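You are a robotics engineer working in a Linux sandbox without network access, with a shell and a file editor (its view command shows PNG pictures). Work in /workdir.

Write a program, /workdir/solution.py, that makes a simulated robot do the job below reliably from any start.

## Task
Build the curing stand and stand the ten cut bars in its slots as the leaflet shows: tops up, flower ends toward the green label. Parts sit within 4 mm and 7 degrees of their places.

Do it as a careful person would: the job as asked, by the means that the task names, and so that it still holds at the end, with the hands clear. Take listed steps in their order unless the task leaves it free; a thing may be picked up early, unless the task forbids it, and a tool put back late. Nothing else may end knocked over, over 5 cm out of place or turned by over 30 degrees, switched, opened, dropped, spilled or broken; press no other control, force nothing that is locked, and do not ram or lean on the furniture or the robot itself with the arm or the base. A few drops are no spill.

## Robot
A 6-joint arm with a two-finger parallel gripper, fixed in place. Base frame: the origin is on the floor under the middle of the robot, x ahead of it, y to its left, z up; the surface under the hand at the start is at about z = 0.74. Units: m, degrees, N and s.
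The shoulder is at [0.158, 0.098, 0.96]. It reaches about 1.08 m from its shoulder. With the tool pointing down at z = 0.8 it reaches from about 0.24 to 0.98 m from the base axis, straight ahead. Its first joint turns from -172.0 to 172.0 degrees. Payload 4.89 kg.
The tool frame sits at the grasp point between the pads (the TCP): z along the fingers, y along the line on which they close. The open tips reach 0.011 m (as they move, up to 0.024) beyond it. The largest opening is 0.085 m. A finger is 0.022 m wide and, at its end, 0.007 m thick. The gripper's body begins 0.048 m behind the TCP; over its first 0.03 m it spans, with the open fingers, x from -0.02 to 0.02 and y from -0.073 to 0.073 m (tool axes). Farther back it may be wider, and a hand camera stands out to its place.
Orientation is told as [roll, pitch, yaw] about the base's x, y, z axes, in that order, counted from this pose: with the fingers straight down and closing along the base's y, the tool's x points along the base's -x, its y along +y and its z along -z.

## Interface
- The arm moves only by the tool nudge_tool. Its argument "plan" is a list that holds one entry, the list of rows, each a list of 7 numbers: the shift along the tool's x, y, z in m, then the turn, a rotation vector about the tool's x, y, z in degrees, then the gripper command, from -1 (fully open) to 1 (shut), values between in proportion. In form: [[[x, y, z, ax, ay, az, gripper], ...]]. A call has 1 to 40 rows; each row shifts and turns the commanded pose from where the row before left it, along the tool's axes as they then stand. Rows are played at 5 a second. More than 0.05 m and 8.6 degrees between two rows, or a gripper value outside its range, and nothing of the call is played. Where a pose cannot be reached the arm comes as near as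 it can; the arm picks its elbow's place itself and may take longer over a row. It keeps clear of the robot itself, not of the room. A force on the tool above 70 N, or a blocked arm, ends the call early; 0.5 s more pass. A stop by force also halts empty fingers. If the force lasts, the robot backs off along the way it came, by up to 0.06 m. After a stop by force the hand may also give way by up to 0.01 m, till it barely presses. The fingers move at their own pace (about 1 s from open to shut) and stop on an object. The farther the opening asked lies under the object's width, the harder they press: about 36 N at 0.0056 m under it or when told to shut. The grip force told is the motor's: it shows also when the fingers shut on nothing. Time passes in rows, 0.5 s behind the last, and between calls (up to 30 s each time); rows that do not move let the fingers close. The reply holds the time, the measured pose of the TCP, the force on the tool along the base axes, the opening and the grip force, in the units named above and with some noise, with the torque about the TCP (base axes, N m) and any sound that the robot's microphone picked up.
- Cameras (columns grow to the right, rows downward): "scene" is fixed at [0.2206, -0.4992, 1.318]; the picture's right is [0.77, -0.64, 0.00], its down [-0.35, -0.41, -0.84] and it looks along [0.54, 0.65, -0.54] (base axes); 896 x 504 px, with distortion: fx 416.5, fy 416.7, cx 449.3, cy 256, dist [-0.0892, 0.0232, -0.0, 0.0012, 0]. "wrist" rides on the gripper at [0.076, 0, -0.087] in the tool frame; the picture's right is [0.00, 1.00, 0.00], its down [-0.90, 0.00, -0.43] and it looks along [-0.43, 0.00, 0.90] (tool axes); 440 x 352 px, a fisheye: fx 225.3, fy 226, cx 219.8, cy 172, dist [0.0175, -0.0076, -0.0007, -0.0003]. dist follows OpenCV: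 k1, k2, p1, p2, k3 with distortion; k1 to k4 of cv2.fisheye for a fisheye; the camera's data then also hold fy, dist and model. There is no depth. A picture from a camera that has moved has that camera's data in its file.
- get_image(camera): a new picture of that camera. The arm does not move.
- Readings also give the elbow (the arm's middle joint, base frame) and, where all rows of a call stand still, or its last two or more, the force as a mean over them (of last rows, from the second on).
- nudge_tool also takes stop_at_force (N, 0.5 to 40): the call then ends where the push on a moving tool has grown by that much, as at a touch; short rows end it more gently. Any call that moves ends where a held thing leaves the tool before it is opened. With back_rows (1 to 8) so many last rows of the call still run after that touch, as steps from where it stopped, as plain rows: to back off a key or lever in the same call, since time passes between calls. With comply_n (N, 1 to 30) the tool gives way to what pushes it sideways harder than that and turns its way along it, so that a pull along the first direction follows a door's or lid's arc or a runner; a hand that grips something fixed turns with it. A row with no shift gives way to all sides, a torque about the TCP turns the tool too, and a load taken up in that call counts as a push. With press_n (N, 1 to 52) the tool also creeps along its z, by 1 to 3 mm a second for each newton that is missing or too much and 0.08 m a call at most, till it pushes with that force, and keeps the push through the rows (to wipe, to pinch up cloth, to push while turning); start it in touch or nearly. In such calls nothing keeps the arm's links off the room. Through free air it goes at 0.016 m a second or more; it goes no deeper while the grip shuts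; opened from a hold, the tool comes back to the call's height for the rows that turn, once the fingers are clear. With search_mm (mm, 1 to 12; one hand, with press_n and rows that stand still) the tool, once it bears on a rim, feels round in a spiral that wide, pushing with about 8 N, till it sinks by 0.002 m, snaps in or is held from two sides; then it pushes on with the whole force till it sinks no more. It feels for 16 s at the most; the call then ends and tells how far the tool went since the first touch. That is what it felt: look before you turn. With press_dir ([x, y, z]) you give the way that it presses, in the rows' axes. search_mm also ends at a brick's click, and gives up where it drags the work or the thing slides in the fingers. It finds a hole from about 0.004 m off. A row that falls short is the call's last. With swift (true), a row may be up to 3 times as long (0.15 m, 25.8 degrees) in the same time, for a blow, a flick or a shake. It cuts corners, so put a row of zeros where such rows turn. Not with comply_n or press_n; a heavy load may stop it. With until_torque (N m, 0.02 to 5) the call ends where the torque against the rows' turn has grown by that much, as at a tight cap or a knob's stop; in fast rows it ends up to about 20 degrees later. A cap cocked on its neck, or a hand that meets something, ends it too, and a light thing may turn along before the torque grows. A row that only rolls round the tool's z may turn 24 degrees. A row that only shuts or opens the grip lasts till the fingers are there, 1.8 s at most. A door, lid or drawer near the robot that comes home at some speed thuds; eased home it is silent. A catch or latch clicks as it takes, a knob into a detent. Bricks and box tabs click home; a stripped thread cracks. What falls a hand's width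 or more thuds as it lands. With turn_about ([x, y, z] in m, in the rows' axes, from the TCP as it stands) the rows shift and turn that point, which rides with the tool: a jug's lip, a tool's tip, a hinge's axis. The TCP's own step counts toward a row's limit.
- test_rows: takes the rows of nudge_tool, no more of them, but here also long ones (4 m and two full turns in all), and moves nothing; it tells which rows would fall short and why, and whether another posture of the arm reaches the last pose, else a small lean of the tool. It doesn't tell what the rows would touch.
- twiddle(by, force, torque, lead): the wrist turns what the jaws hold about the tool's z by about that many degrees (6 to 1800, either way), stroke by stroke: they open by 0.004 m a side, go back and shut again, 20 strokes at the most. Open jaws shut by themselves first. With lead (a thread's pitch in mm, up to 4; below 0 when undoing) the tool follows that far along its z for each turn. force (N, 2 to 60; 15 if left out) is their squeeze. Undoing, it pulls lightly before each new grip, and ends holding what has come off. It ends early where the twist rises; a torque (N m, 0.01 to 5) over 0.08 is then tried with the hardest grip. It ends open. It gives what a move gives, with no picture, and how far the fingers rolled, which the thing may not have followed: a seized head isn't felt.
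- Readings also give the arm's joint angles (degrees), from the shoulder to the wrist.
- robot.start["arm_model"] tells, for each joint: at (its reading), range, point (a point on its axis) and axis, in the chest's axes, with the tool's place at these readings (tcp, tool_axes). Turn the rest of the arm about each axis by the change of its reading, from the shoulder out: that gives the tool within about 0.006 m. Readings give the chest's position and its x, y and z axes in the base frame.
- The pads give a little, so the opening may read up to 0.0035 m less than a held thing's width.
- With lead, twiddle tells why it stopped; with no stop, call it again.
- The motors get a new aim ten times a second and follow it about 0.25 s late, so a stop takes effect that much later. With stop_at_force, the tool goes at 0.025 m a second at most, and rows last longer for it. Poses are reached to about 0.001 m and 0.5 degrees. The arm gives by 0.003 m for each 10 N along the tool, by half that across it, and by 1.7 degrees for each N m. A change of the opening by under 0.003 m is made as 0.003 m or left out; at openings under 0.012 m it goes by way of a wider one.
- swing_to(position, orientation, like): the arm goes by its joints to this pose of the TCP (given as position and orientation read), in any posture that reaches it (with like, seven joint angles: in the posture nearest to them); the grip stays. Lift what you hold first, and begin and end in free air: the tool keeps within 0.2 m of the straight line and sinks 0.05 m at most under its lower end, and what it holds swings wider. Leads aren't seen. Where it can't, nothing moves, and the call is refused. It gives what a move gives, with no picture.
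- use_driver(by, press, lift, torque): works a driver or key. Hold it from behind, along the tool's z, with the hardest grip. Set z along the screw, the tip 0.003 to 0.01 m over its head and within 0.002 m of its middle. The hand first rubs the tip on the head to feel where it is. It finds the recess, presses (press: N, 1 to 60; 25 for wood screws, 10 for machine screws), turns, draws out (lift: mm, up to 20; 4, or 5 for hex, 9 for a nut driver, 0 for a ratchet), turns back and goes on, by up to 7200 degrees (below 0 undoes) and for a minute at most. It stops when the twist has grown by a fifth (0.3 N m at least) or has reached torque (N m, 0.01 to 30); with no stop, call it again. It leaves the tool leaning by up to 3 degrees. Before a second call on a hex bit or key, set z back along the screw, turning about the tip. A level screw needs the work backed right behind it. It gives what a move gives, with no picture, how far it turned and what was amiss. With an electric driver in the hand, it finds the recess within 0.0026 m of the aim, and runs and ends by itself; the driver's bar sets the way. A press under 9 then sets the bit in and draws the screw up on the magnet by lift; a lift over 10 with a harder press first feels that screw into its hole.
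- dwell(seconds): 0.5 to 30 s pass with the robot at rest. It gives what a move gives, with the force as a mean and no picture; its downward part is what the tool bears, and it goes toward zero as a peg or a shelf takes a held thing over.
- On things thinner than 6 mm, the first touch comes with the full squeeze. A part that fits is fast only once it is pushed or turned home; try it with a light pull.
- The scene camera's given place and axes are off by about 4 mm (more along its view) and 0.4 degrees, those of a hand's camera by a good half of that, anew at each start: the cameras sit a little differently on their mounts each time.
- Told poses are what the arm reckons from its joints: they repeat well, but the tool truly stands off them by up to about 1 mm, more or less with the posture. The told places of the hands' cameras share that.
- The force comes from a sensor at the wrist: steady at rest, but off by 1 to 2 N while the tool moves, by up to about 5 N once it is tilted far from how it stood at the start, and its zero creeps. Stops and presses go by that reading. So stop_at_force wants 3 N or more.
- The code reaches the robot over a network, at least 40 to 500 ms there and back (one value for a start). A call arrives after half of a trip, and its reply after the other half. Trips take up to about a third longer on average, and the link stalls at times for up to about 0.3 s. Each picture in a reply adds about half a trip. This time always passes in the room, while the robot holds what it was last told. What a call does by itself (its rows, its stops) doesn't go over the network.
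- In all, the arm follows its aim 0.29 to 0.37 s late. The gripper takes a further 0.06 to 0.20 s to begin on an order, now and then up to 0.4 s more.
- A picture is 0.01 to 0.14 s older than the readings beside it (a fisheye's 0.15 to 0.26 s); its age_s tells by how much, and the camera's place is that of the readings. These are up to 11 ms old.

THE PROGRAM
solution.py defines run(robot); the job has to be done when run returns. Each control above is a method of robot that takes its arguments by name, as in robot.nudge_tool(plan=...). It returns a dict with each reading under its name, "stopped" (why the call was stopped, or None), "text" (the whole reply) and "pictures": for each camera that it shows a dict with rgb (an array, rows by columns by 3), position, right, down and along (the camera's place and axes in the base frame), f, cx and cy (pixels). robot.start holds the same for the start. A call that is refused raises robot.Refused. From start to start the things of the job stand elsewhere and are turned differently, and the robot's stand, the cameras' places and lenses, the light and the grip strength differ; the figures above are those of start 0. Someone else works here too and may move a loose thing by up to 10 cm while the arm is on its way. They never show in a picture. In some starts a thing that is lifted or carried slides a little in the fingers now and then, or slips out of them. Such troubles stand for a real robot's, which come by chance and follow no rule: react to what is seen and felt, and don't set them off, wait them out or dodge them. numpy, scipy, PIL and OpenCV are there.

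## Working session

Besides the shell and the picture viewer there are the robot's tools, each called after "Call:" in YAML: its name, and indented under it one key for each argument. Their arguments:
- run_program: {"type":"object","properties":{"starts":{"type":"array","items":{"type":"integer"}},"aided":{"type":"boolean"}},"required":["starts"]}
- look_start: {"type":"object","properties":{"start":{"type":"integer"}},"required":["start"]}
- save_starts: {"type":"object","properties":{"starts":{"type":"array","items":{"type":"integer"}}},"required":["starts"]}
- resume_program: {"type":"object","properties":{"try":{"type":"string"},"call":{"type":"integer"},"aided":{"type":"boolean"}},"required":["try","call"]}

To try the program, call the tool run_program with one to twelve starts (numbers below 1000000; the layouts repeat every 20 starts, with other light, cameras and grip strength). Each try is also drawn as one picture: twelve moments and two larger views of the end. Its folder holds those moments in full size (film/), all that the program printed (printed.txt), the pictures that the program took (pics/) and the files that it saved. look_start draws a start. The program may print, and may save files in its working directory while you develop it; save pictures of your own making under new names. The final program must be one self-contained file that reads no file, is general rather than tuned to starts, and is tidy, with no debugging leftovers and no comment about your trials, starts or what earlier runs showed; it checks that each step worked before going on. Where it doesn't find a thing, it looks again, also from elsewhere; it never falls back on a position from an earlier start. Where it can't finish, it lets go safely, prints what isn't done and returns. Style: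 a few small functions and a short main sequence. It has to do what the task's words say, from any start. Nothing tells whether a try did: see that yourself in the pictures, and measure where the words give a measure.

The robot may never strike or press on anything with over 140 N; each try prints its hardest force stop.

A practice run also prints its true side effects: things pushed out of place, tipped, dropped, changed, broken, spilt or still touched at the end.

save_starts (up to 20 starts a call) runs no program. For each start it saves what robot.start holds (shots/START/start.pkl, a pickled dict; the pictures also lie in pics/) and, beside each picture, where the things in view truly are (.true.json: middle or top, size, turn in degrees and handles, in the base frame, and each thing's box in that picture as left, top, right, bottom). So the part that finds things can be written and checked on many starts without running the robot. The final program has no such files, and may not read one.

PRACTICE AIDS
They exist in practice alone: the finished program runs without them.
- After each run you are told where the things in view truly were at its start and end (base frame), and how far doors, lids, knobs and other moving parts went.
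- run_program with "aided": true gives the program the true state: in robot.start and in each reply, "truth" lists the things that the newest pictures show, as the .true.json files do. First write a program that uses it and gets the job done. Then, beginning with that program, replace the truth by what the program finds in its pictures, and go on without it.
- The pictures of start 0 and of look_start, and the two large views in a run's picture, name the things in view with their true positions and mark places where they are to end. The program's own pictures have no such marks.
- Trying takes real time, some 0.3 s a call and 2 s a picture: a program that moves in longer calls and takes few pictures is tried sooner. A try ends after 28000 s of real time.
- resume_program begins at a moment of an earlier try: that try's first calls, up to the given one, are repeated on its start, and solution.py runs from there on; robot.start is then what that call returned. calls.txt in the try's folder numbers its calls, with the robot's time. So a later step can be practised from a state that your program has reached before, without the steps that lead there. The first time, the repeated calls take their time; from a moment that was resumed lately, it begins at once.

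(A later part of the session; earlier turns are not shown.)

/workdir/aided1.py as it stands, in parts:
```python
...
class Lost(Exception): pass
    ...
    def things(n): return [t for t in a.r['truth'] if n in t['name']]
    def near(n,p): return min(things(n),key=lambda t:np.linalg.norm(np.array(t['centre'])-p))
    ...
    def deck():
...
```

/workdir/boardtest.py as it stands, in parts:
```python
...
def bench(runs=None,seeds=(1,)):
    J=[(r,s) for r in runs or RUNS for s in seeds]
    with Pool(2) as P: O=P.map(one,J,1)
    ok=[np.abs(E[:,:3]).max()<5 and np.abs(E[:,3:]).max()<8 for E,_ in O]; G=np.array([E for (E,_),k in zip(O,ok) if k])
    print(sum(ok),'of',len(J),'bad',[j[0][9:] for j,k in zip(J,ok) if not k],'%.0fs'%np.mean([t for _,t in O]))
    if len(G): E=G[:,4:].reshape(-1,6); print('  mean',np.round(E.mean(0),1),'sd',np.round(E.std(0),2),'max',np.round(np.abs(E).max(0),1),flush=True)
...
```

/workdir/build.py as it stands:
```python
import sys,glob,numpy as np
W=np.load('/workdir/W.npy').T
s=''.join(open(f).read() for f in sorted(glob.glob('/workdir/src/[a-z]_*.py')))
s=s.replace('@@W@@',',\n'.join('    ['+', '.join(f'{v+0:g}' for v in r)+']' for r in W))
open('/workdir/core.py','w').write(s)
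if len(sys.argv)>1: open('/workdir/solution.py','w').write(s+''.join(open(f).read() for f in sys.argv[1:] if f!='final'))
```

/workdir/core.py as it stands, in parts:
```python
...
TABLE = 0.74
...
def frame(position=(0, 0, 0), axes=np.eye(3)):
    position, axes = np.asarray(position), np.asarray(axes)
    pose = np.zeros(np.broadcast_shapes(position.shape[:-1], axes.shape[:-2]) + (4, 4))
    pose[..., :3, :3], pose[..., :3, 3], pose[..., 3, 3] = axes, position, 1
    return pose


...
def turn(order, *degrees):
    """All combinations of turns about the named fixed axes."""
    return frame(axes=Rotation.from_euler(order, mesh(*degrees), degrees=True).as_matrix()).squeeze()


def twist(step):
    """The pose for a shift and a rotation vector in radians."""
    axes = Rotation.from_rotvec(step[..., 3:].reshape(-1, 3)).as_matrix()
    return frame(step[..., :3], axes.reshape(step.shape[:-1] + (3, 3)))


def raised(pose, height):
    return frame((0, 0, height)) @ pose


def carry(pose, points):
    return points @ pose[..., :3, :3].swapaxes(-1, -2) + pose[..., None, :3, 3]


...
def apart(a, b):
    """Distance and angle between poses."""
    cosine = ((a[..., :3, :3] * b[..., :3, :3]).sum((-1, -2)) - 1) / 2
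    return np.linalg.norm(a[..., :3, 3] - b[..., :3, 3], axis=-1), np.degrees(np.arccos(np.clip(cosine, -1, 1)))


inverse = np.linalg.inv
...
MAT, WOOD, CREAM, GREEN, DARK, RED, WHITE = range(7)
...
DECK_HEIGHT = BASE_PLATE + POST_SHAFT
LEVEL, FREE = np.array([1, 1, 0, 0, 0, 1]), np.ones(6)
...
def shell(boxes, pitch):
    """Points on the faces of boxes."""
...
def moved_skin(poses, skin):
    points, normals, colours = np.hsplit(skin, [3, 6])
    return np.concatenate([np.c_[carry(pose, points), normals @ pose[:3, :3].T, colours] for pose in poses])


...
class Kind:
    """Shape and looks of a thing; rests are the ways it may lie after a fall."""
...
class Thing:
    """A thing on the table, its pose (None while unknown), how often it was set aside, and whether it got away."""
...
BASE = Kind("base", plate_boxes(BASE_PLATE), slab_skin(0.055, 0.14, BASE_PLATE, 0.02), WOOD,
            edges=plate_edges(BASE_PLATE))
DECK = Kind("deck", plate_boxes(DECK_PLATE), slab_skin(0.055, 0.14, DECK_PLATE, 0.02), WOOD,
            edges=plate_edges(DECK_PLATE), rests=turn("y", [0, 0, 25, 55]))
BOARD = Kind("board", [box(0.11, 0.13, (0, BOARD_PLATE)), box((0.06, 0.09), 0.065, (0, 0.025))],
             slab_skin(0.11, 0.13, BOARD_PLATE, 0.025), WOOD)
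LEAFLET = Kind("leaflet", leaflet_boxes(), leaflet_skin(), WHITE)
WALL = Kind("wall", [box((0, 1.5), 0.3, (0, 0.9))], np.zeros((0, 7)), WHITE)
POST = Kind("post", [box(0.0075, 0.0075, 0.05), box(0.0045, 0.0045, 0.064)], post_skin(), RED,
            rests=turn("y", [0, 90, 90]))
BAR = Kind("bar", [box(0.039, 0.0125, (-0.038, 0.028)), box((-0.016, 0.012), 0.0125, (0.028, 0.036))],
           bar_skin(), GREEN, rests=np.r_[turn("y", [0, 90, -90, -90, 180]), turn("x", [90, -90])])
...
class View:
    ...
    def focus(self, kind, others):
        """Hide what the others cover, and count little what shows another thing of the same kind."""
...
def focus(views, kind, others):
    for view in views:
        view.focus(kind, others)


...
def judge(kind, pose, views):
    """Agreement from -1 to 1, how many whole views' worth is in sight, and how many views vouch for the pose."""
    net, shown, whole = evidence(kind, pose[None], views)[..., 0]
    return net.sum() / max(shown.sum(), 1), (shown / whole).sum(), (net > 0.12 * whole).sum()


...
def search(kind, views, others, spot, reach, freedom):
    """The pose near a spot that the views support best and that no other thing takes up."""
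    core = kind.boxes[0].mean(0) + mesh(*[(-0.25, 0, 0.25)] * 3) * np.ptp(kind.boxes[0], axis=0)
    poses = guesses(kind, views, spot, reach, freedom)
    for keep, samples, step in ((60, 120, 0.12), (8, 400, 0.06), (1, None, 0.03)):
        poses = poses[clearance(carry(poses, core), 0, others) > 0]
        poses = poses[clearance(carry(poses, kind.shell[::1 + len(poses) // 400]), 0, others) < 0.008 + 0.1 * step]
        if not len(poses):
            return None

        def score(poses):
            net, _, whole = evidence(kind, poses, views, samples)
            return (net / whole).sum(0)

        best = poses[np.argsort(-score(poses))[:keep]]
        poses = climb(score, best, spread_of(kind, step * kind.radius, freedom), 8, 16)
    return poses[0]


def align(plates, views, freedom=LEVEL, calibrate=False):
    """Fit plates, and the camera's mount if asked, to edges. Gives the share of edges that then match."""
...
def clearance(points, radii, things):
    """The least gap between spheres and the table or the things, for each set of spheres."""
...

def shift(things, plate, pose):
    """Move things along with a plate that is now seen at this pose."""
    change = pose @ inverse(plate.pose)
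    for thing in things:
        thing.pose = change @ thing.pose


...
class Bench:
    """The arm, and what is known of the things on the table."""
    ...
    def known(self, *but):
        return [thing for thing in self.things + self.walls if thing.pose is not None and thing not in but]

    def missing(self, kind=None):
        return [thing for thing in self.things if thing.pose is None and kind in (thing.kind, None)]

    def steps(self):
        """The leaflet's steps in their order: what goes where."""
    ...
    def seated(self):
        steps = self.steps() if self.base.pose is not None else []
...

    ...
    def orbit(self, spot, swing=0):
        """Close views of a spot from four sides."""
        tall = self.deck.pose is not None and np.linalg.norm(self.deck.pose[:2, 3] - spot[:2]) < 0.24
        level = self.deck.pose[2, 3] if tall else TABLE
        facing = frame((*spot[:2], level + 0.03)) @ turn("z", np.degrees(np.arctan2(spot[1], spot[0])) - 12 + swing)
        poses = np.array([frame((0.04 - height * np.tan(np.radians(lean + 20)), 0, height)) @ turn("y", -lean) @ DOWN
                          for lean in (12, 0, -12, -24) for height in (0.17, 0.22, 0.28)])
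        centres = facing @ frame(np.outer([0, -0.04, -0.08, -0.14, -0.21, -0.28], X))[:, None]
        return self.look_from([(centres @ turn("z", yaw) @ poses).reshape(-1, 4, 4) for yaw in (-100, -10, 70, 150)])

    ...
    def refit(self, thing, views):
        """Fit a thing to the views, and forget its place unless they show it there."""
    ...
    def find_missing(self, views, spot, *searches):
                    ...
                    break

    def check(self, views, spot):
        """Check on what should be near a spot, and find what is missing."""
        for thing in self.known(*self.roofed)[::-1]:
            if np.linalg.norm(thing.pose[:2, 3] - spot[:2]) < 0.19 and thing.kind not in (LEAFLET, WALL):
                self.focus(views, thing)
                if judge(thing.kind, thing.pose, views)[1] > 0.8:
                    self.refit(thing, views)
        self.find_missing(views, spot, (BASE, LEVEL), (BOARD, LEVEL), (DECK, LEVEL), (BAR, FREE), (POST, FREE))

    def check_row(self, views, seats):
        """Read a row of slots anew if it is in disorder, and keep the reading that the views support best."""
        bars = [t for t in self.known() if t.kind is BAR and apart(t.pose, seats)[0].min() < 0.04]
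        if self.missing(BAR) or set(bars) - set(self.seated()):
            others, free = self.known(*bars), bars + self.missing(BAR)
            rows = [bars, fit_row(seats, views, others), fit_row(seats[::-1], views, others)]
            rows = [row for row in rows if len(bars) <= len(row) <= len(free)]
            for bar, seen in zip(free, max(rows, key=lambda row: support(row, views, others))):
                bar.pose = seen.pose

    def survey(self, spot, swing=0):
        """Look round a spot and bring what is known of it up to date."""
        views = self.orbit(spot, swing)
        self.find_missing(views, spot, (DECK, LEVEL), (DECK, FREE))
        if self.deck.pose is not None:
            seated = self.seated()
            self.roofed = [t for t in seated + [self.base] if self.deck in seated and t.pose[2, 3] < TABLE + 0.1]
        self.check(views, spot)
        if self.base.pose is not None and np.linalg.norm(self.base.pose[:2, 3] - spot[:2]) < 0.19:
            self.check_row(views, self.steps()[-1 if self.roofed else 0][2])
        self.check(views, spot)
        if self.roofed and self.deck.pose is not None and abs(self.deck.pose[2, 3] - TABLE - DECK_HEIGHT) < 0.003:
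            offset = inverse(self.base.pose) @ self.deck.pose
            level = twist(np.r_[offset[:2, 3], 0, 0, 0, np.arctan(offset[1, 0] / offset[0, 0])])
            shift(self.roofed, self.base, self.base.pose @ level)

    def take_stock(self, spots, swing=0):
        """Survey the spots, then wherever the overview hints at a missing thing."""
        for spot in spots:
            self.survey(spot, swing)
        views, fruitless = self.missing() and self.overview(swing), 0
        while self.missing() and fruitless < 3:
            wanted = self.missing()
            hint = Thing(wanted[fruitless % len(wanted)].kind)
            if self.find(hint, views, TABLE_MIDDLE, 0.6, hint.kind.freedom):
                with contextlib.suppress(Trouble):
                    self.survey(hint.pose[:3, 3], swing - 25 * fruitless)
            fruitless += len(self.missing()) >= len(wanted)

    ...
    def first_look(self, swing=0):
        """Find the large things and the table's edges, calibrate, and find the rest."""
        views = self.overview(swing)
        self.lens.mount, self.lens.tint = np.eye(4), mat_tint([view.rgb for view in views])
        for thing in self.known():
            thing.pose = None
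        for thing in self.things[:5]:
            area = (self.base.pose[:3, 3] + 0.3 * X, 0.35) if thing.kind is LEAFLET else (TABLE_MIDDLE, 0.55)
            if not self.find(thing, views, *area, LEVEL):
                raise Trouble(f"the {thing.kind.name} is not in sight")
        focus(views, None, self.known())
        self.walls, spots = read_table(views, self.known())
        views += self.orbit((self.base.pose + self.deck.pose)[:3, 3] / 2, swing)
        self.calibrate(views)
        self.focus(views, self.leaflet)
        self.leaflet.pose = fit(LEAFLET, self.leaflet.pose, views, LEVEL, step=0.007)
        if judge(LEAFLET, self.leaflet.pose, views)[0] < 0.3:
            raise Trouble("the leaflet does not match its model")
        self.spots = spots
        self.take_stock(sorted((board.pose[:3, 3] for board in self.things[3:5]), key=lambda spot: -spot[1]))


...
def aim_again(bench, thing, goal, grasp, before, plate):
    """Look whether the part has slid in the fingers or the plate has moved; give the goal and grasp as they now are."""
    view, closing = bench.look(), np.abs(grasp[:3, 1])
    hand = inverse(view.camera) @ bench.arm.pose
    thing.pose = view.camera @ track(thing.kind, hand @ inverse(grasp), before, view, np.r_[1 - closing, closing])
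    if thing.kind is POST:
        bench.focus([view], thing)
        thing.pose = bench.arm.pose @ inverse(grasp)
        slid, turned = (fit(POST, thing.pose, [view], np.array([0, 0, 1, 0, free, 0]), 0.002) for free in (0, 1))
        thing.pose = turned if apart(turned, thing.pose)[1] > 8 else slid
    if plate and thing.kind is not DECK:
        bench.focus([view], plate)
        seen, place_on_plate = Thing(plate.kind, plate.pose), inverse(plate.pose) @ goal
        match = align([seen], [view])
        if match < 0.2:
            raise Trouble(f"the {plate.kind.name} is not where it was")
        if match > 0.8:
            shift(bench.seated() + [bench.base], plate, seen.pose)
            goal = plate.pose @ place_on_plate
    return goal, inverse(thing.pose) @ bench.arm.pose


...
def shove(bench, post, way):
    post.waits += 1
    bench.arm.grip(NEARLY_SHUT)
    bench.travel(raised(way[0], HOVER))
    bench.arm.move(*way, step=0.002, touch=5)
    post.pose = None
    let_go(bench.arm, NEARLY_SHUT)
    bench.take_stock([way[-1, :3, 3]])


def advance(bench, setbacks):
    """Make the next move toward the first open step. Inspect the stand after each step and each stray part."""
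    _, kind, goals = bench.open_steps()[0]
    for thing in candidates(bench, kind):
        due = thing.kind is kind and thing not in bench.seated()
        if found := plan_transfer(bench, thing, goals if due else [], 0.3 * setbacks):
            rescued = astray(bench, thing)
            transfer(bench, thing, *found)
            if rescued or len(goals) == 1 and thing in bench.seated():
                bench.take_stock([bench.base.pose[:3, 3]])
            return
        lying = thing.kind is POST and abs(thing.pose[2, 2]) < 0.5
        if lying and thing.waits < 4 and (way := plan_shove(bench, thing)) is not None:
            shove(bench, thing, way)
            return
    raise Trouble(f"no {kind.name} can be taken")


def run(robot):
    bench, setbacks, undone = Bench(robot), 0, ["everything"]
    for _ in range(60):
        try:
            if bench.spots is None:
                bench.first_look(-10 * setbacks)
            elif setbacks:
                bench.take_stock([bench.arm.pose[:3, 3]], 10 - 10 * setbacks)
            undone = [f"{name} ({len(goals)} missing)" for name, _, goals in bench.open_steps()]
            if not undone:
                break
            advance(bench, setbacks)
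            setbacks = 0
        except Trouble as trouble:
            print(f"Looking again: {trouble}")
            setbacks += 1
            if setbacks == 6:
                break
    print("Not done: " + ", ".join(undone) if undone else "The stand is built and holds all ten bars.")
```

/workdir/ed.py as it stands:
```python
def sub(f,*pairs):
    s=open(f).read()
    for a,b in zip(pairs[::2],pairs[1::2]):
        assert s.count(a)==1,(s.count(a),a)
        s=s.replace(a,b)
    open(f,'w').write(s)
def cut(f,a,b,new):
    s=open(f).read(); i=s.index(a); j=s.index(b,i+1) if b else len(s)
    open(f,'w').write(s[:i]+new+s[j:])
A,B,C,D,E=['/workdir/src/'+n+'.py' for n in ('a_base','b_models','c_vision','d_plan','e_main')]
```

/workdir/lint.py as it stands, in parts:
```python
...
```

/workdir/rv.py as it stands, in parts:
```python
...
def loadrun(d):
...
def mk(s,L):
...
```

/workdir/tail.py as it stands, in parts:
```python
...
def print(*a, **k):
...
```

```bash
cd /workdir && cat runs/0{15,16,17,20,24,26,27,32}*/log.txt | grep -E "align [0-9.]+ [34] " | awk '{print substr($6,1,4), substr($4,1,3)}' | sort | uniq -c | tr '\n' ';' | tr -s ' '; cat > t1.py <<'EOF'
from ed import *
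sub(C,'''        poses = poses[clearance(carry(poses, kind.shell[::1 + len(poses) // 400]), 0, others) < 0.008 + 0.1 * step]
''','''        if freedom is FREE:
            poses = poses[clearance(carry(poses, kind.shell[::1 + len(poses) // 400]), 0, others) < 0.008 + 0.1 * step]
''')
sub(E,'''        self.find_missing(views, spot, (BASE, LEVEL), (BOARD, LEVEL), (DECK, LEVEL), (BAR, FREE), (POST, FREE))
''','''        self.find_missing(views, spot, (BASE, LEVEL), (BOARD, LEVEL), (DECK, LEVEL))
        if self.roofed and self.deck.pose is not None and abs(self.deck.pose[2, 3] - TABLE - DECK_HEIGHT) < 0.003:
            offset = inverse(self.base.pose) @ self.deck.pose
            level = twist(np.r_[offset[:2, 3], 0, 0, 0, np.arctan(offset[1, 0] / offset[0, 0])])
            shift(self.roofed, self.base, self.base.pose @ level)
        self.find_missing(views, spot, (BAR, FREE), (POST, FREE))
''','''        self.check(views, spot)
        if self.roofed and self.deck.pose is not None and abs(self.deck.pose[2, 3] - TABLE - DECK_HEIGHT) < 0.003:
            offset = inverse(self.base.pose) @ self.deck.pose
            level = twist(np.r_[offset[:2, 3], 0, 0, 0, np.arctan(offset[1, 0] / offset[0, 0])])
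            shift(self.roofed, self.base, self.base.pose @ level)
''','''        self.check(views, spot)
''','if match < 0.2:','if match < 0.28:',
'''                bench.take_stock([bench.arm.pose[:3, 3]], 10 - 10 * setbacks)
''','''                bench.take_stock([bench.arm.pose, bench.base.pose], 10 - 10 * setbacks)
''','''    def take_stock(self, spots, swing=0):
        """Survey the spots, then wherever the overview hints at a missing thing."""
        for spot in spots:
            self.survey(spot, swing)
''','''    def take_stock(self, places, swing=0):
        """Survey the places, then wherever the overview hints at a missing thing."""
        for pose in places:
            if pose is not None:
                self.survey(pose[:3, 3], swing)
''','''sorted((board.pose[:3, 3] for board in self.things[3:5]), key=lambda spot: -spot[1])''','''sorted((board.pose for board in self.things[3:5]), key=lambda pose: -pose[1, 3])''',
'bench.take_stock([way[-1, :3, 3]])','bench.take_stock(way[-1:])','bench.take_stock([bench.base.pose[:3, 3]])','bench.take_stock([bench.base.pose])')
EOF
python3 t1.py; python3 build.py; ./py lint.py; cat > movetest.py <<'EOF'
# offline: beliefs about the stand are falsified, then one survey on logged views has to put them right
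from rv import *
import core,time
from multiprocessing import Pool
def stages(r):
    S,L=loadrun(r); ns=sorted(S); out=[]
    for i in range(18,len(ns)-3):
        if all(S[n]['width']>.08 for n in ns[i:i+4]) and ns[i+3]-ns[i]==6: out.append((r,ns[i:i+4],ns[min(i+4,len(ns)-1)]))
    return out
def setup(a):
    (r,ns,nx),seed=a; S,L=loadrun(r); b=Bench.__new__(Bench); b.lens=L; b.things=mk(S[nx],L)[1]; b.base,b.deck,b.leaflet=b.things[:3]; b.walls=[]; b.roofed=[]
    b.orbit=lambda *a:[mk(S[n],L)[0] for n in ns]; R=np.random.default_rng(seed+ns[0]); core.RANDOM=np.random.default_rng(seed)
    true=[Thing(t.kind,t.pose) for t in b.things]; group=[b.base]+b.seated()
    for _ in range(400):
        an=R.uniform(0,6.3) if seed%3 else R.choice([1.57,-1.57]); d=R.uniform(.01,.1)*np.array([np.cos(an),np.sin(an),0]); y=R.uniform(-15,15)*(seed%3>0)
        M=b.base.pose@frame(d)@turn('z',y)@inverse(b.base.pose)
        if all(clearance(carry(raised(M@t.pose,.008),t.kind.shell),.003,b.known(*group))>0 for t in group): break
    for t in group: t.pose=M@t.pose
    return b,true,group,d,y
def one(a):
    b,true,group,d,y=setup(a); b.survey(b.base.pose[:3,3]); bad=[]
    for u in true:
        e=min([apart(u.pose,t.pose)[0] for t in b.known() if t.kind is u.kind]+[1])
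        if e>.005: bad.append('%s%.0f'%(u.kind.name,e*1e3))
    return not bad and len(b.seated())==len(group)-1,'%s n%d d%s y%.0f: seated %d missing %d %s'%(a,len(group)-1,np.int32(d[:2]*1e3),y,len(b.seated()),len(b.missing()),' '.join(bad))
if __name__=='__main__':
    J=[(s,k) for r in sys.argv[1:] for s in stages(r) for k in range(3)]
    with Pool(2) as P: O=P.map(one,J,1)
    for ok,s in O:
        if not ok: print(s)
    print(sum(o for o,_ in O),'of',len(O))
EOF
grep -c . runs/0{15,16,20}*/printed.txt | tr '\n' ' '; time ./py movetest.py 020_start12 016_start1
```

```text
 1 base 0.0; 1 base 0.1; 1 base 0.2; 2 base 0.3; 12 base 0.8; 87 base 0.9; 3 base 1.0; 1 deck 0.0; 2 deck 0.2; 3 deck 0.4; 2 deck 0.5; 20 deck 0.6; 59 deck 0.7; 23 deck 0.8; 74 deck 0.9; 4 deck 1.0;unused TCP
unused INTER_CUBIC
[]
runs/015_start0/printed.txt:1 runs/015_start11/printed.txt:1 runs/015_start2/printed.txt:8 runs/015_start64/printed.txt:3 runs/016_start1/printed.txt:16 runs/016_start3/printed.txt:14 runs/016_start5/printed.txt:4 runs/016_start6/printed.txt:8 runs/020_start10/printed.txt:6 runs/020_start12/printed.txt:6 runs/020_start9/printed.txt:9 (('020_start12', [99, 101, 103, 105], 108), 0) n5 d[  0 -16] y-0: seated 0 missing 0 base17 bar5 bar6 bar5
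(('020_start12', [117, 119, 121, 123], 126), 0) n5 d[ 0 21] y0: seated 2 missing 0 base21 bar6 bar7 bar22 bar7 bar22
(('020_start12', [117, 119, 121, 123], 126), 1) n5 d[-25  24] y-1: seated 1 missing 0 bar11 bar8 bar34 bar32
(('020_start12', [117, 119, 121, 123], 126), 2) n5 d[-50   8] y-6: seated 1 missing 0 bar9 bar8 bar44 bar41
(('020_start12', [149, 151, 153, 155], 158), 0) n6 d[  0 -22] y0: seated 0 missing 1 base17 post8 bar11 bar9 bar12 bar8 bar34
(('020_start12', [179, 181, 183, 185], 188), 0) n7 d[  0 -21] y0: seated 1 missing 0 base20 post10 post22 bar11 bar8 bar6 bar7 bar6
(('020_start12', [179, 181, 183, 185], 188), 1) n7 d[-11  22] y-1: seated 6 missing 1 post82
(('020_start12', [179, 181, 183, 185], 188), 2) n7 d[18 12] y-5: seated 6 missing 0 post18
(('020_start12', [209, 211, 213, 215], 218), 0) n8 d[ 0 10] y-0: seated 7 missing 0 post11
(('020_start12', [209, 211, 213, 215], 218), 1) n8 d[-8 -7] y2: seated 7 missing 0 post7
(('020_start12', [209, 211, 213, 215], 218), 2) n8 d[-41  14] y-9: seated 4 missing 2 post256 post268 bar39 bar9
(('020_start12', [230, 232, 234, 236], 239), 0) n9 d[  0 -16] y0: seated 0 missing 0 base18 bar5 bar6 bar7 bar6 bar7
(('020_start12', [248, 250, 252, 254], 257), 0) n9 d[ 0 11] y0: seated 0 missing 0 base16 post9 post7
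(('020_start12', [248, 250, 252, 254], 257), 1) n9 d[-41  15] y-5: seated 8 missing 0 post7
(('020_start12', [248, 250, 252, 254], 257), 2) n9 d[ 1 11] y10: seated 8 missing 0 post11
(('020_start12', [341, 343, 345, 347], 347), 2) n15 d[  4 -16] y-7: seated 9 missing 2 base17 deck1000 post30 post24 post24 post15 bar6 bar6 bar48 bar6 bar17 bar16 bar20 bar17 bar23
(('016_start1', [60, 62, 64, 66], 69), 0) n1 d[ 0 28] y-0: seated 0 missing 0 base22 bar7
(('016_start1', [172, 174, 176, 178], 181), 0) n4 d[  0 -26] y-0: seated 0 missing 1 base33 bar17 bar27 bar107 bar18
(('016_start1', [172, 174, 176, 178], 181), 1) n4 d[ 88 -29] y12: seated 0 missing 0 bar72 bar81 bar77 bar90
(('016_start1', [172, 174, 176, 178], 181), 2) n4 d[ 89 -16] y10: seated 0 missing 0 bar78 bar86 bar75 bar94
(('016_start1', [226, 228, 230, 232], 235), 0) n4 d[  0 -36] y-0: seated 2 missing 1 base35 bar37 bar101 bar8
(('016_start1', [226, 228, 230, 232], 235), 1) n4 d[28  2] y9: seated 1 missing 0 bar28 bar109 bar6 bar35
(('016_start1', [226, 228, 230, 232], 235), 2) n4 d[ 29 -11] y11: seated 0 missing 1 base24 bar24 bar32 bar146 bar40
(('016_start1', [319, 321, 323, 325], 328), 0) n4 d[  0 -95] y-0: seated 4 missing 0 base95 bar50 bar5 bar95 bar5
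(('016_start1', [319, 321, 323, 325], 328), 1) n4 d[ 14 -22] y14: seated 4 missing 0 base27 bar21 bar22 bar26 bar27
(('016_start1', [319, 321, 323, 325], 328), 2) n4 d[ 20 -13] y13: seated 4 missing 0 base25 bar18 bar25 bar16 bar33
(('016_start1', [377, 379, 381, 383], 386), 0) n4 d[ 0 44] y0: seated 3 missing 1 bar44
(('016_start1', [377, 379, 381, 383], 386), 1) n4 d[29  1] y10: seated 0 missing 0 base16 bar22 bar30 bar14 bar37
(('016_start1', [377, 379, 381, 383], 386), 2) n4 d[69 13] y13: seated 0 missing 0 base46 bar60 bar70 bar50 bar81
(('016_start1', [399, 401, 403, 405], 408), 0) n4 d[ 0 48] y0: seated 3 missing 1 bar48
(('016_start1', [399, 401, 403, 405], 408), 1) n4 d[ 49 -24] y-1: seated 4 missing 0 base55 bar56 bar54 bar57 bar53
(('016_start1', [399, 401, 403, 405], 408), 2) n4 d[60 24] y5: seated 0 missing 0 base60 bar62 bar65 bar59 bar68
(('016_start1', [421, 423, 425, 427], 430), 0) n4 d[ 0 52] y-0: seated 0 missing 1 base1000 bar7 bar7 bar7 bar52
(('016_start1', [421, 423, 425, 427], 430), 1) n4 d[16 -5] y7: seated 4 missing 0 base18 bar13 bar18 bar8 bar23
(('016_start1', [421, 423, 425, 427], 430), 2) n4 d[15 -1] y1: seated 4 missing 0 base15 bar14 bar15 bar14 bar16
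(('016_start1', [443, 445, 447, 449], 452), 0) n4 d[ 0 40] y-0: seated 4 missing 0 base40 bar40
(('016_start1', [443, 445, 447, 449], 452), 1) n4 d[  9 -17] y6: seated 4 missing 1 base20 bar19 bar20 bar123 bar18 bar23
(('016_start1', [443, 445, 447, 449], 452), 2) n4 d[ 55 -15] y8: seated 4 missing 1 base58 bar52 bar57 bar164 bar46 bar63
(('016_start1', [462, 464, 466, 468], 471), 0) n4 d[ 0 92] y-0: seated 0 missing 2 base1000 bar48 bar93
(('016_start1', [462, 464, 466, 468], 471), 1) n4 d[ 30 -18] y-7: seated 4 missing 0 base36 bar41 bar36 bar46 bar32
(('016_start1', [462, 464, 466, 468], 471), 2) n4 d[ 84 -18] y15: seated 4 missing 0 base87 bar67 bar78 bar66 bar89
(('016_start1', [519, 521, 523, 525], 527), 0) n4 d[  0 -45] y-0: seated 4 missing 0 base46 bar46
(('016_start1', [519, 521, 523, 525], 527), 1) n4 d[18 15] y2: seated 0 missing 1 base16 bar22 bar24 bar33 bar25
(('016_start1', [519, 521, 523, 525], 527), 2) n4 d[45  0] y9: seated 0 missing 0 bar38 bar46 bar31 bar53
(('016_start1', [521, 523, 525, 527], 529), 0) n4 d[  0 -93] y-0: seated 4 missing 0 base93 bar49 bar93
(('016_start1', [521, 523, 525, 527], 529), 1) n4 d[68  5] y15: seated 0 missing 0 bar58 bar69 bar46 bar80
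(('016_start1', [521, 523, 525, 527], 529), 2) n4 d[54  1] y6: seated 0 missing 0 bar49 bar54 bar45 bar59
(('016_start1', [523, 525, 527, 529], 531), 0) n4 d[  0 -57] y-0: seated 0 missing 0 base63 bar12 bar12 bar57 bar12
(('016_start1', [523, 525, 527, 529], 531), 1) n4 d[28 19] y-7: seated 0 missing 1 bar38 bar34 bar42 bar30
(('016_start1', [523, 525, 527, 529], 531), 2) n4 d[51 32] y11: seated 0 missing 1 bar53 bar60 bar44 bar69
(('016_start1', [525, 527, 529, 531], 533), 0) n4 d[ 0 17] y0: seated 0 missing 1 bar18 bar18 bar27 bar18
(('016_start1', [525, 527, 529, 531], 533), 1) n4 d[ 44 -31] y-4: seated 0 missing 0 bar53 bar49 bar60 bar47
(('016_start1', [525, 527, 529, 531], 533), 2) n4 d[ 79 -32] y7: seated 0 missing 0 bar70 bar75 bar77 bar80
(('016_start1', [527, 529, 531, 533], 535), 0) n4 d[ 0 61] y-0: seated 1 missing 3 bar41 bar49 bar86
(('016_start1', [527, 529, 531, 533], 535), 1) n4 d[ 25 -22] y3: seated 0 missing 0 bar31 bar32 bar31 bar34
(('016_start1', [527, 529, 531, 533], 535), 2) n4 d[ 31 -13] y11: seated 0 missing 0 base26 bar27 bar34 bar21 bar42
(('016_start1', [529, 531, 533, 535], 537), 0) n4 d[ 0 35] y0: seated 1 missing 3 bar41 bar49 bar86
(('016_start1', [529, 531, 533, 535], 537), 1) n4 d[26 19] y0: seated 0 missing 2 bar37 bar33 bar75 bar33
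(('016_start1', [529, 531, 533, 535], 537), 2) n4 d[ 37 -30] y-6: seated 0 missing 2 bar52 bar44 bar86 bar40
(('016_start1', [531, 533, 535, 537], 539), 0) n4 d[  0 -67] y0: seated 0 missing 0 bar23 bar22 bar68 bar22
(('016_start1', [531, 533, 535, 537], 539), 1) n4 d[ 9 15] y-14: seated 0 missing 2 bar31 bar18 bar75 bar17
(('016_start1', [531, 533, 535, 537], 539), 2) n4 d[34 19] y7: seated 0 missing 2 bar43 bar40 bar78 bar45
(('016_start1', [533, 535, 537, 539], 541), 0) n4 d[ 0 61] y-0: seated 1 missing 3 bar44 bar89 bar125
(('016_start1', [533, 535, 537, 539], 541), 1) n4 d[ 44 -11] y-11: seated 0 missing 2 bar33 bar12 bar78 bar56
(('016_start1', [533, 535, 537, 539], 541), 2) n4 d[19 14] y-1: seated 0 missing 2 bar36 bar24 bar78 bar24
(('016_start1', [535, 537, 539, 541], 543), 0) n4 d[  0 -80] y-0: seated 0 missing 0 bar35 bar10 bar80 bar10
(('016_start1', [535, 537, 539, 541], 543), 1) n4 d[ 5 18] y-11: seated 0 missing 1 bar27 bar19 bar17 bar19
(('016_start1', [535, 537, 539, 541], 543), 2) n4 d[31 -6] y11: seated 0 missing 1 bar23 bar32 bar56 bar40
(('016_start1', [537, 539, 541, 543], 545), 0) n4 d[  0 -76] y0: seated 0 missing 0 bar32 bar13 bar76 bar14
(('016_start1', [537, 539, 541, 543], 545), 1) n4 d[31  0] y7: seated 0 missing 0 bar25 bar31 bar51 bar37
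(('016_start1', [537, 539, 541, 543], 545), 2) n4 d[48  5] y6: seated 1 missing 0 bar44 bar49 bar54
(('016_start1', [539, 541, 543, 545], 547), 0) n4 d[ 0 30] y-0: seated 0 missing 1 bar14 bar14 bar55 bar31
(('016_start1', [539, 541, 543, 545], 547), 1) n4 d[32 -2] y6: seated 0 missing 0 bar28 bar33 bar42 bar38
(('016_start1', [539, 541, 543, 545], 547), 2) n4 d[ 16 -22] y7: seated 0 missing 0 bar25 bar25 bar15 bar28
(('016_start1', [541, 543, 545, 547], 549), 0) n4 d[  0 -11] y-0: seated 1 missing 0 bar11 bar11 bar11
(('016_start1', [541, 543, 545, 547], 549), 1) n4 d[56 10] y5: seated 0 missing 0 bar37 bar58 bar45 bar62
(('016_start1', [541, 543, 545, 547], 549), 2) n4 d[22 19] y-13: seated 0 missing 1 bar32 bar27 bar17 bar25
(('016_start1', [543, 545, 547, 549], 551), 0) n4 d[ 0 87] y0: seated 1 missing 1 bar31 bar14 bar27
(('016_start1', [543, 545, 547, 549], 551), 1) n4 d[  3 -14] y9: seated 0 missing 0 bar16 bar15 bar22 bar18
(('016_start1', [543, 545, 547, 549], 551), 2) n4 d[9 8] y8: seated 1 missing 1 bar31 bar14 bar27
(('016_start1', [545, 547, 549, 551], 553), 0) n4 d[ 0 53] y-0: seated 1 missing 3 bar44 bar89 bar125
(('016_start1', [545, 547, 549, 551], 553), 1) n4 d[ 31 -27] y-7: seated 1 missing 0 bar44 bar33 bar13
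(('016_start1', [545, 547, 549, 551], 553), 2) n4 d[63 14] y15: seated 0 missing 2 bar71 bar65 bar99 bar77
(('016_start1', [547, 549, 551, 553], 555), 0) n4 d[  0 -12] y0: seated 0 missing 0 bar28 bar12 bar21 bar12
(('016_start1', [547, 549, 551, 553], 555), 1) n4 d[18  4] y1: seated 0 missing 0 bar32 bar19 bar43 bar20
(('016_start1', [547, 549, 551, 553], 555), 2) n4 d[43 10] y-6: seated 0 missing 0 bar36 bar25 bar43 bar40
(('016_start1', [549, 551, 553, 555], 557), 0) n4 d[  0 -26] y-0: seated 4 missing 1 base22 bar18 bar18 bar107 bar27 bar18
(('016_start1', [549, 551, 553, 555], 557), 1) n4 d[63 -2] y11: seated 0 missing 1 bar55 bar64 bar73 bar72
(('016_start1', [549, 551, 553, 555], 557), 2) n4 d[29 -6] y8: seated 0 missing 1 bar23 bar30 bar147 bar17 bar36
(('016_start1', [551, 553, 555, 557], 557), 0) n4 d[ 0 18] y0: seated 4 missing 1 base15 bar18 bar18 bar139 bar18 bar18
(('016_start1', [551, 553, 555, 557], 557), 1) n4 d[23 22] y0: seated 0 missing 0 bar32 bar32 bar32 bar33
(('016_start1', [551, 553, 555, 557], 557), 2) n4 d[ 38 -25] y14: seated 0 missing 1 bar24 bar33 bar149 bar32 bar43
13 of 105
real	4m9.008s
user	8m2.061s
sys	0m2.558s
```

```bash
cd /workdir && cat > t1.py <<'EOF'
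from ed import *
cut(E,'    def check(self, views, spot):','    def check_row(','''    def check(self, views, spot):
        """Check on what should be near a spot, and find what is missing."""
        for thing in self.known(*self.roofed)[::-1]:
            if near(thing, spot) and thing.kind not in (LEAFLET, WALL):
                self.focus(views, thing)
                if judge(thing.kind, thing.pose, views)[1] > 0.8:
                    self.refit(thing, views)
        self.find_missing(views, spot, (BASE, LEVEL), (BOARD, LEVEL), (DECK, LEVEL), (BAR, FREE), (POST, FREE))

    def follow_stand(self, views):
        """Move the stand, with all that sits in it, to where its top plate is seen."""
        def trial(pose):
            shift(stand, plate, pose)
            self.focus(views, plate)
            seen = Thing(plate.kind, pose)
            return align([seen], views), seen.pose

        stand = [self.base] + self.seated()
        plate, others = self.deck if self.deck in stand else self.base, self.known(*stand)
        trials = [(0.55, was := plate.pose), trial(was)]
        while len(trials) < 4 and trials[-1][0] < 0.7:
            focus(views, plate.kind, others)
            pose = search(plate.kind, views, others, was[:3, 3], 0.24, LEVEL)
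            trials.append(trial(pose) if pose is not None and abs(pose[2, 3] - was[2, 3]) < 0.005 else (0, was))
        shift(stand, plate, max(trials, key=lambda found: found[0])[1])

''')
cut(E,'    def survey(self, spot, swing=0):','        views, fruitless =','''    def survey(self, spot, swing=0, afresh=False):
        """Look round a spot and bring what is known of it up to date; afresh, the loose parts are found anew."""
        views = self.orbit(spot, swing)
        for thing in self.known(*self.seated()):
            if afresh and thing.kind in (BAR, POST) and near(thing, spot, 0.14):
                thing.pose = None
        self.find_missing(views, spot, (DECK, LEVEL), (DECK, FREE))
        if near(self.base, spot):
            self.follow_stand(views)
        if self.deck.pose is not None:
            seated = self.seated()
            self.roofed = [t for t in seated + [self.base] if self.deck in seated and t.pose[2, 3] < TABLE + 0.1]
        self.check(views, spot)
        if near(self.base, spot):
            self.check_row(views, self.steps()[-1 if self.roofed else 0][2])
        self.check(views, spot)

    def take_stock(self, places, swing=0, afresh=False):
        """Survey the places, then wherever the overview hints at a missing thing."""
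        for pose in places:
            if pose is not None:
                self.survey(pose[:3, 3], swing, afresh)
''')
sub(E,'''def shift(things''','''def near(thing, spot, reach=0.19):
    return thing.pose is not None and np.linalg.norm(thing.pose[:2, 3] - spot[:2]) < reach


def shift(things''','''        tall = self.deck.pose is not None and np.linalg.norm(self.deck.pose[:2, 3] - spot[:2]) < 0.24
        level = self.deck.pose[2, 3] if tall else TABLE
''','''        level = self.deck.pose[2, 3] if near(self.deck, spot, 0.24) else TABLE
''','bench.base.pose], 10 - 10 * setbacks)','bench.base.pose], 10 - 10 * setbacks, afresh=setbacks in (3, 5))')
sub('/workdir/movetest.py','''out.append((r,ns[i:i+4],ns[min(i+4,len(ns)-1)]))''','''
            if np.linalg.norm(np.mean([S[n]['hand'][:2,3] for n in ns[i:i+4]],0)-S[ns[i]]['poses'][0][:2,3])<.05: out.append((r,ns[i:i+4],ns[min(i+4,len(ns)-1)]))''',
'''    for ok,s in O:
        if not ok: print(s)''','''    print(*[s[:150] for ok,s in O if not ok][:14],sep='\\n')''',"%(a,len(group)","%((a[0][0][-4:],a[0][1][0],a[1]),len(group)")
EOF
python3 t1.py; python3 build.py; ./py lint.py; time ./py movetest.py 024_start1006 024_start1008 024_start1009 015_start0
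```

```text
unused TCP
unused INTER_CUBIC
[]
('1006', 332, 0) n15 d[  0 -24] y-0: seated 9 missing 0 base25 post25 post25 post25 post25 bar11 bar9 bar8 bar9 bar12 bar20 bar20 bar20 bar19 bar25
('1006', 332, 1) n15 d[ 14 -60] y10: seated 9 missing 2 base62 deck1000 post56 post70 post63 post75 bar45 bar18 bar17 bar22 bar27 bar62
('1006', 332, 2) n15 d[-43  15] y-13: seated 9 missing 1 base46 deck1000 post15 post25 post75 post13 bar13 bar25 bar29 bar46 bar36 bar57 bar67 bar26
('1008', 260, 0) n9 d[  0 -18] y0: seated 0 missing 0 base17 bar6 bar6 bar7 bar6 bar6
('1008', 354, 0) n15 d[  0 -25] y-0: seated 9 missing 0 base25 post25 post25 post25 post25 bar10 bar8 bar11 bar8 bar8 bar21 bar19 bar18 bar20 bar25
('1008', 354, 1) n15 d[-29  10] y-13: seated 9 missing 0 base32 post17 post24 post61 bar26 bar8 bar17 bar32 bar42 bar21 bar52 bar12
('1008', 354, 2) n15 d[ -2 -17] y8: seated 9 missing 0 base18 post31 post24 post27 post18 bar5 bar7 bar10 bar6 bar10 bar18 bar18 bar20 bar19 bar24
('1009', 304, 1) n15 d[-16  -5] y4: seated 9 missing 0 base17 post25 post24 post11 post9 bar7 bar7 bar7 bar6 bar17 bar19 bar14 bar22 bar12
('1009', 304, 2) n15 d[34 13] y-11: seated 9 missing 1 base37 deck1000 post62 post32 post26 post13 bar38 bar9 bar37 bar44 bar30 bar52 bar24
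('art0', 294, 0) n15 d[  0 -39] y-0: seated 10 missing 0 base39 post39 post39 post39 post39 bar7 bar6 bar39
('art0', 294, 1) n15 d[ 9 12] y14: seated 9 missing 0 base16 post19 post42 post29 post43 bar12 bar35 bar15 bar25 bar11 bar15
('art0', 294, 2) n15 d[-22   1] y0: seated 9 missing 0 base23 post24 post22 post24 post22 bar12 bar9 bar22 bar10 bar8 bar23 bar22 bar23 bar24 bar10
36 of 48
real	2m27.127s
user	4m40.788s
sys	0m0.947s
```

```bash
cd /workdir && cat > t1.py <<'EOF'
from ed import *
cut(E,'    def follow_stand(','    def check_row(','''    def follow_stand(self, views):
        """Move the stand, with all that sits in it, to where its top plate matches best."""
        def trial(pose):
            shift(stand, self.base, pose)
            self.focus(views, plate)
            seen = Thing(plate.kind, plate.pose)
            return align([seen], views), seen.pose

        stand, was = [self.base] + self.seated(), self.base.pose
        plate, others = self.deck if self.deck in stand else self.base, self.known(*stand)
        top = [thing for thing in stand if thing.pose[2, 3] >= plate.pose[2, 3]]
        skin = np.concatenate([moved_skin([inverse(was) @ thing.pose], thing.kind.skin) for thing in top])
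        whole = Kind("stand", BASE.boxes, skin[skin[:, 5] > 1e-6], WOOD)
        trials = [(0.55, plate.pose), trial(was)]
        for reach in (0.24, 0.18):
            if trials[-1][0] < 0.8:
                focus(views, whole, others)
                if (pose := search(whole, views, others, was[:3, 3], reach, LEVEL)) is not None:
                    trials.append(trial(pose))
        shift(stand, plate, max(trials, key=lambda found: found[0])[1])

''')
EOF
python3 t1.py; python3 build.py; ./py lint.py; time ./py movetest.py 024_start1006 024_start1008 024_start1009 015_start0
```

```text
unused TCP
unused INTER_CUBIC
[]

48 of 48
real	2m6.840s
user	4m2.258s
sys	0m0.856s
```

```bash
cd /workdir && ls && cat build.py && wc -l src/*.py && cat chaos3.py tail.py
```

```text
W.npy
acc.py
aided1.py
aimtest.py
boardtest.py
build.py
cal.pkl
cal_proto.py
chaos.py
chaos2.py
chaos3.py
ci.py
core.py
data.py
dbg.py
droptest.py
ed.py
final_v1.py
final_v2.py
final_v3.py
fl.py
kin.py
leaf.json
leaftest.py
lean.py
lib.py
lint.py
mklab.py
mkres2.py
mkresume.py
movetest.py
odd.sh
pics
plantest.py
pv.py
py
replay.py
runs
rv.py
seat.py
seq.sh
shots
sm.py
solution.py
src
src_bak5
src_bak6
start0
t1.py
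t2.py
t3.py
tail.py
train.py
trk.py
v
import sys,glob,numpy as np
W=np.load('/workdir/W.npy').T
s=''.join(open(f).read() for f in sorted(glob.glob('/workdir/src/[a-z]_*.py')))
s=s.replace('@@W@@',',\n'.join('    ['+', '.join(f'{v+0:g}' for v in r)+']' for r in W))
open('/workdir/core.py','w').write(s)
if len(sys.argv)>1: open('/workdir/solution.py','w').write(s+''.join(open(f).read() for f in sys.argv[1:] if f!='final'))
  174 src/a_base.py
  168 src/b_models.py
  327 src/c_vision.py
   28 src/collect1.py
  121 src/d_plan.py
  508 src/e_main.py
 1326 total

# test only: falsify beliefs, as if someone had moved a thing
_advance = advance
def advance(bench, setbacks):
    R = _S.setdefault('rng', np.random.default_rng(int(abs(sum(bench.robot.start['position'])) * 1e5)))
    plan = _S.setdefault('plan', {int(R.choice([0, 1, 2, 3, 6])): 'base', 9: 'deck', 4: 'bar', int(R.choice([10, 12, 14])): str(R.choice(['bar', 'base', 'board']))})
    what = None if setbacks else plan.pop(len(bench.seated()), None)
    if what:
        nxt = candidates(bench, bench.open_steps()[0][1])[0]
        if what == 'base': group = [bench.base] + bench.seated()
        elif what == 'board':
            bd = min(bench.things[3:5], key=lambda t: apart(t.pose, nxt.pose)[0]); group = [bd] + [t for t in bench.known(*bench.seated()) if t.kind in (BAR, POST) and apart(t.pose, bd.pose)[0] < .15]
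        else: group = [nxt]
        for _ in range(400):
            a = R.uniform(0, 6.3); d = R.uniform(.02, .1) * np.array([np.cos(a), np.sin(a), 0]); c = frame(group[0].pose[:3, 3]); y = R.uniform(-10, 10)
            M = frame(d) @ c @ turn('z', y) @ inverse(c)
            if all(clearance(carry(raised(M @ t.pose, .008), t.kind.shell), .003, bench.known(*group)) > 0 for t in group):
                for t in group: t.pose = M @ t.pose
                print('MOVED', what, len(bench.seated()), np.int32(d * 1e3), round(y)); break
    _advance(bench, setbacks)


# ---------------------------------------------------------------- dev tail
import pickle, time, traceback
_LOG = open('log.txt', 'w'); _S = dict(n=0, t=0, truth=[], bench=None, views=[], last=None)
def _log(*a): print('[%d %.0f]' % (_S['n'], _S['t']), *a, file=_LOG, flush=True)
_print = print
def print(*a, **k):
    _print(*a, **k)
    if 'file' not in k: _log('PRINT', *a)
class _Spy:
    def __init__(s, robot): s._r = robot; s.start = robot.start; s.Refused = robot.Refused
    def __getattr__(s, name):
        def call(**k):
            r = getattr(s._r, name)(**k); _S['n'] += 1; _S['t'] = r.get('t', _S['t'])
            if r.get('truth') is not None: _S['truth'] = r['truth']
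            if name == 'get_image': _S['last'] = r['pictures'][k['camera']]
            else: _S['reply'] = r
            if r.get('stopped') and 'as was asked' not in r['stopped']: _log('STOP', r['stopped'], r.get('contact_force'))
            if r.get('heard'): _log('HEARD', r['heard'])
            for key in r:
                if 'reach' in key: _log('REACH', key, r[key])
            return r
        return call
_NAMES = dict(base='base', deck='deck', post='post', bar='soap')
def _centre(t): return (t.pose @ frame((0, 0, dict(base=.016, deck=.013).get(t.kind.name, 0))))[:3, 3]
def _err(t):
    if t.pose is None: return t.kind.name + ' ?'
    c = _centre(t); s = '%s(%.0f %.0f %.0f)' % (t.kind.name, *(c * 1000))
    T = [u for u in _S['truth'] if _NAMES.get(t.kind.name, '#') in u['name']]
    if T:
        u = min(T, key=lambda u: np.linalg.norm(c - u['centre']))
        s += ' e(%.1f %.1f %.1f) tilt %s' % (*((c - u['centre']) * 1000), u.get('tilt'))
        if t.kind is not POST and t.pose[2, 2] > .9: s += '/%.1f dyaw %.1f' % (np.degrees(np.arccos(min(1, t.pose[2, 2]))), (np.degrees(np.arctan2(t.pose[1, 0], t.pose[0, 0])) - u['yaw']) % 180 - 90)
    return s
def _wrap(owner, name, after):
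    f = getattr(owner, name) if owner else globals()[name]
    def g(*a, **k):
        t0 = time.process_time()
        r = f(*a, **k); after(r, time.process_time() - t0, *a, **k); return r
    setattr(owner, name, g) if owner else globals().__setitem__(name, g)
def _desc(T): return '%+.0f/%.0f' % (np.degrees(np.arccos(min(1, -T[2, 2]))) * np.sign(T[0, 2] + 1e-6), np.degrees(last_joint(T)))
def _looked(r, dt, b):
    _S['bench'] = b
    _S['views'].append(dict(n=_S['n'], pic=_S['last'], hand=b.arm.pose, width=b.arm.width, truth=_S['truth'], poses=[t.pose for t in b.things], mount=b.lens.mount, tint=b.lens.tint))
_wrap(Bench, 'look', _looked)
_wrap(Bench, 'survey', lambda r, dt, b, spot, *a, **k: _log('survey', np.round(spot[:2], 3), '%.0fs' % dt, 'missing', [t.kind.name for t in b.missing()], *['\n      ' + _err(t) for t in b.known() if np.linalg.norm(t.pose[:2, 3] - spot[:2]) < .19]))
_wrap(None, 'plan_transfer', lambda r, dt, b, t, *a: _log('choose %.0fs' % dt, (_err(t), r[0].grip.opening if r[0].grip.opening < WIDEST else r[0].grip.width, _desc(r[0].start @ r[0].grasp), _desc(r[0].goal @ r[0].grasp), np.round(r[0].goal[:3, 3], 3).tolist(), r[1] and r[1].kind.name)) if r else _log('NOPLAN %.0fs' % dt, _err(t)))
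_wrap(None, 'plan_shove', lambda r, dt, b, t: _log('SHOVE', r is not None and np.int32(r[:, :3, 3] * 1e3).tolist()))
_wrap(None, 'pick', lambda r, dt, b, t, p: _log('picked w %.1f f %.0f' % (b.arm.width * 1000, _S['reply']['finger_force'])))
_wrap(None, 'place', lambda r, dt, b, t, *a: _log('placed', _err(t), 'F', _S['reply']['contact_force']))
_wrap(None, 'align', lambda r, dt, p, v, *a, **k: _log('  align %.2f' % r, len(v), _err(p[0])))
_wrap(None, 'judge', lambda r, dt, kind, pose, v: _log('  judge', _err(Thing(kind, pose)), len(v), np.round(r, 2)) if len(v) < 3 else None)
def _tracked(r, dt, kind, pose, before, after, f):
    d = inverse(pose) @ r
    _S['views'][-1]['track'] = (kind.name, pose, f)
    _log('  track %.1fs' % dt, np.round(d[:3, 3] * 1000, 1), np.round(Rotation.from_matrix(d[:3, :3]).as_rotvec(degrees=True), 1), 'was', _err(Thing(kind, after.camera @ pose)).split(' e')[-1], 'now', _err(Thing(kind, after.camera @ r)).split(' e')[-1])
_wrap(None, 'track', _tracked)
def _moved(r, dt, arm, *g, **k):
    if k.get('touch') == 5: _log('  touch', r, 'dz %.1f' % ((arm.pose[2, 3] - g[0][2, 3] - .008) * 1000), _S['reply']['contact_force'], _S['reply']['moment'])
_wrap(Arm, 'move', _moved)
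def _aimed(r, dt, b, t, goal, grasp, *a):
    was = b.arm.pose @ inverse(grasp); d = inverse(was) @ t.pose
    _log('  aim', _err(Thing(t.kind, was)).split(' e')[-1].split('/')[0], '' if np.allclose(d, np.eye(4), atol=1e-5) else '> %s r%.1f' % (_err(t).split(' e')[-1].split(' t')[0], Rotation.from_matrix(d[:3, :3]).as_rotvec(degrees=True) @ np.abs(grasp[:3, 1])))
_wrap(None, 'aim_again', _aimed)
_fm = Bench.find_missing
def _find_missing(self, *a):
    m = self.missing(); _fm(self, *a)
    for t in m:
        if t.pose is not None and _S['n'] > 40: _log('FOUND', _err(t).split('/')[0])
Bench.find_missing = _find_missing
_run = run
def run(robot):
    try: _run(_Spy(robot))
    except Exception: _log(traceback.format_exc()); _print(traceback.format_exc()[-400:])
    _log('cpu %.0f' % time.process_time())
    pickle.dump(_S['views'], open('views.pkl', 'wb'))
```

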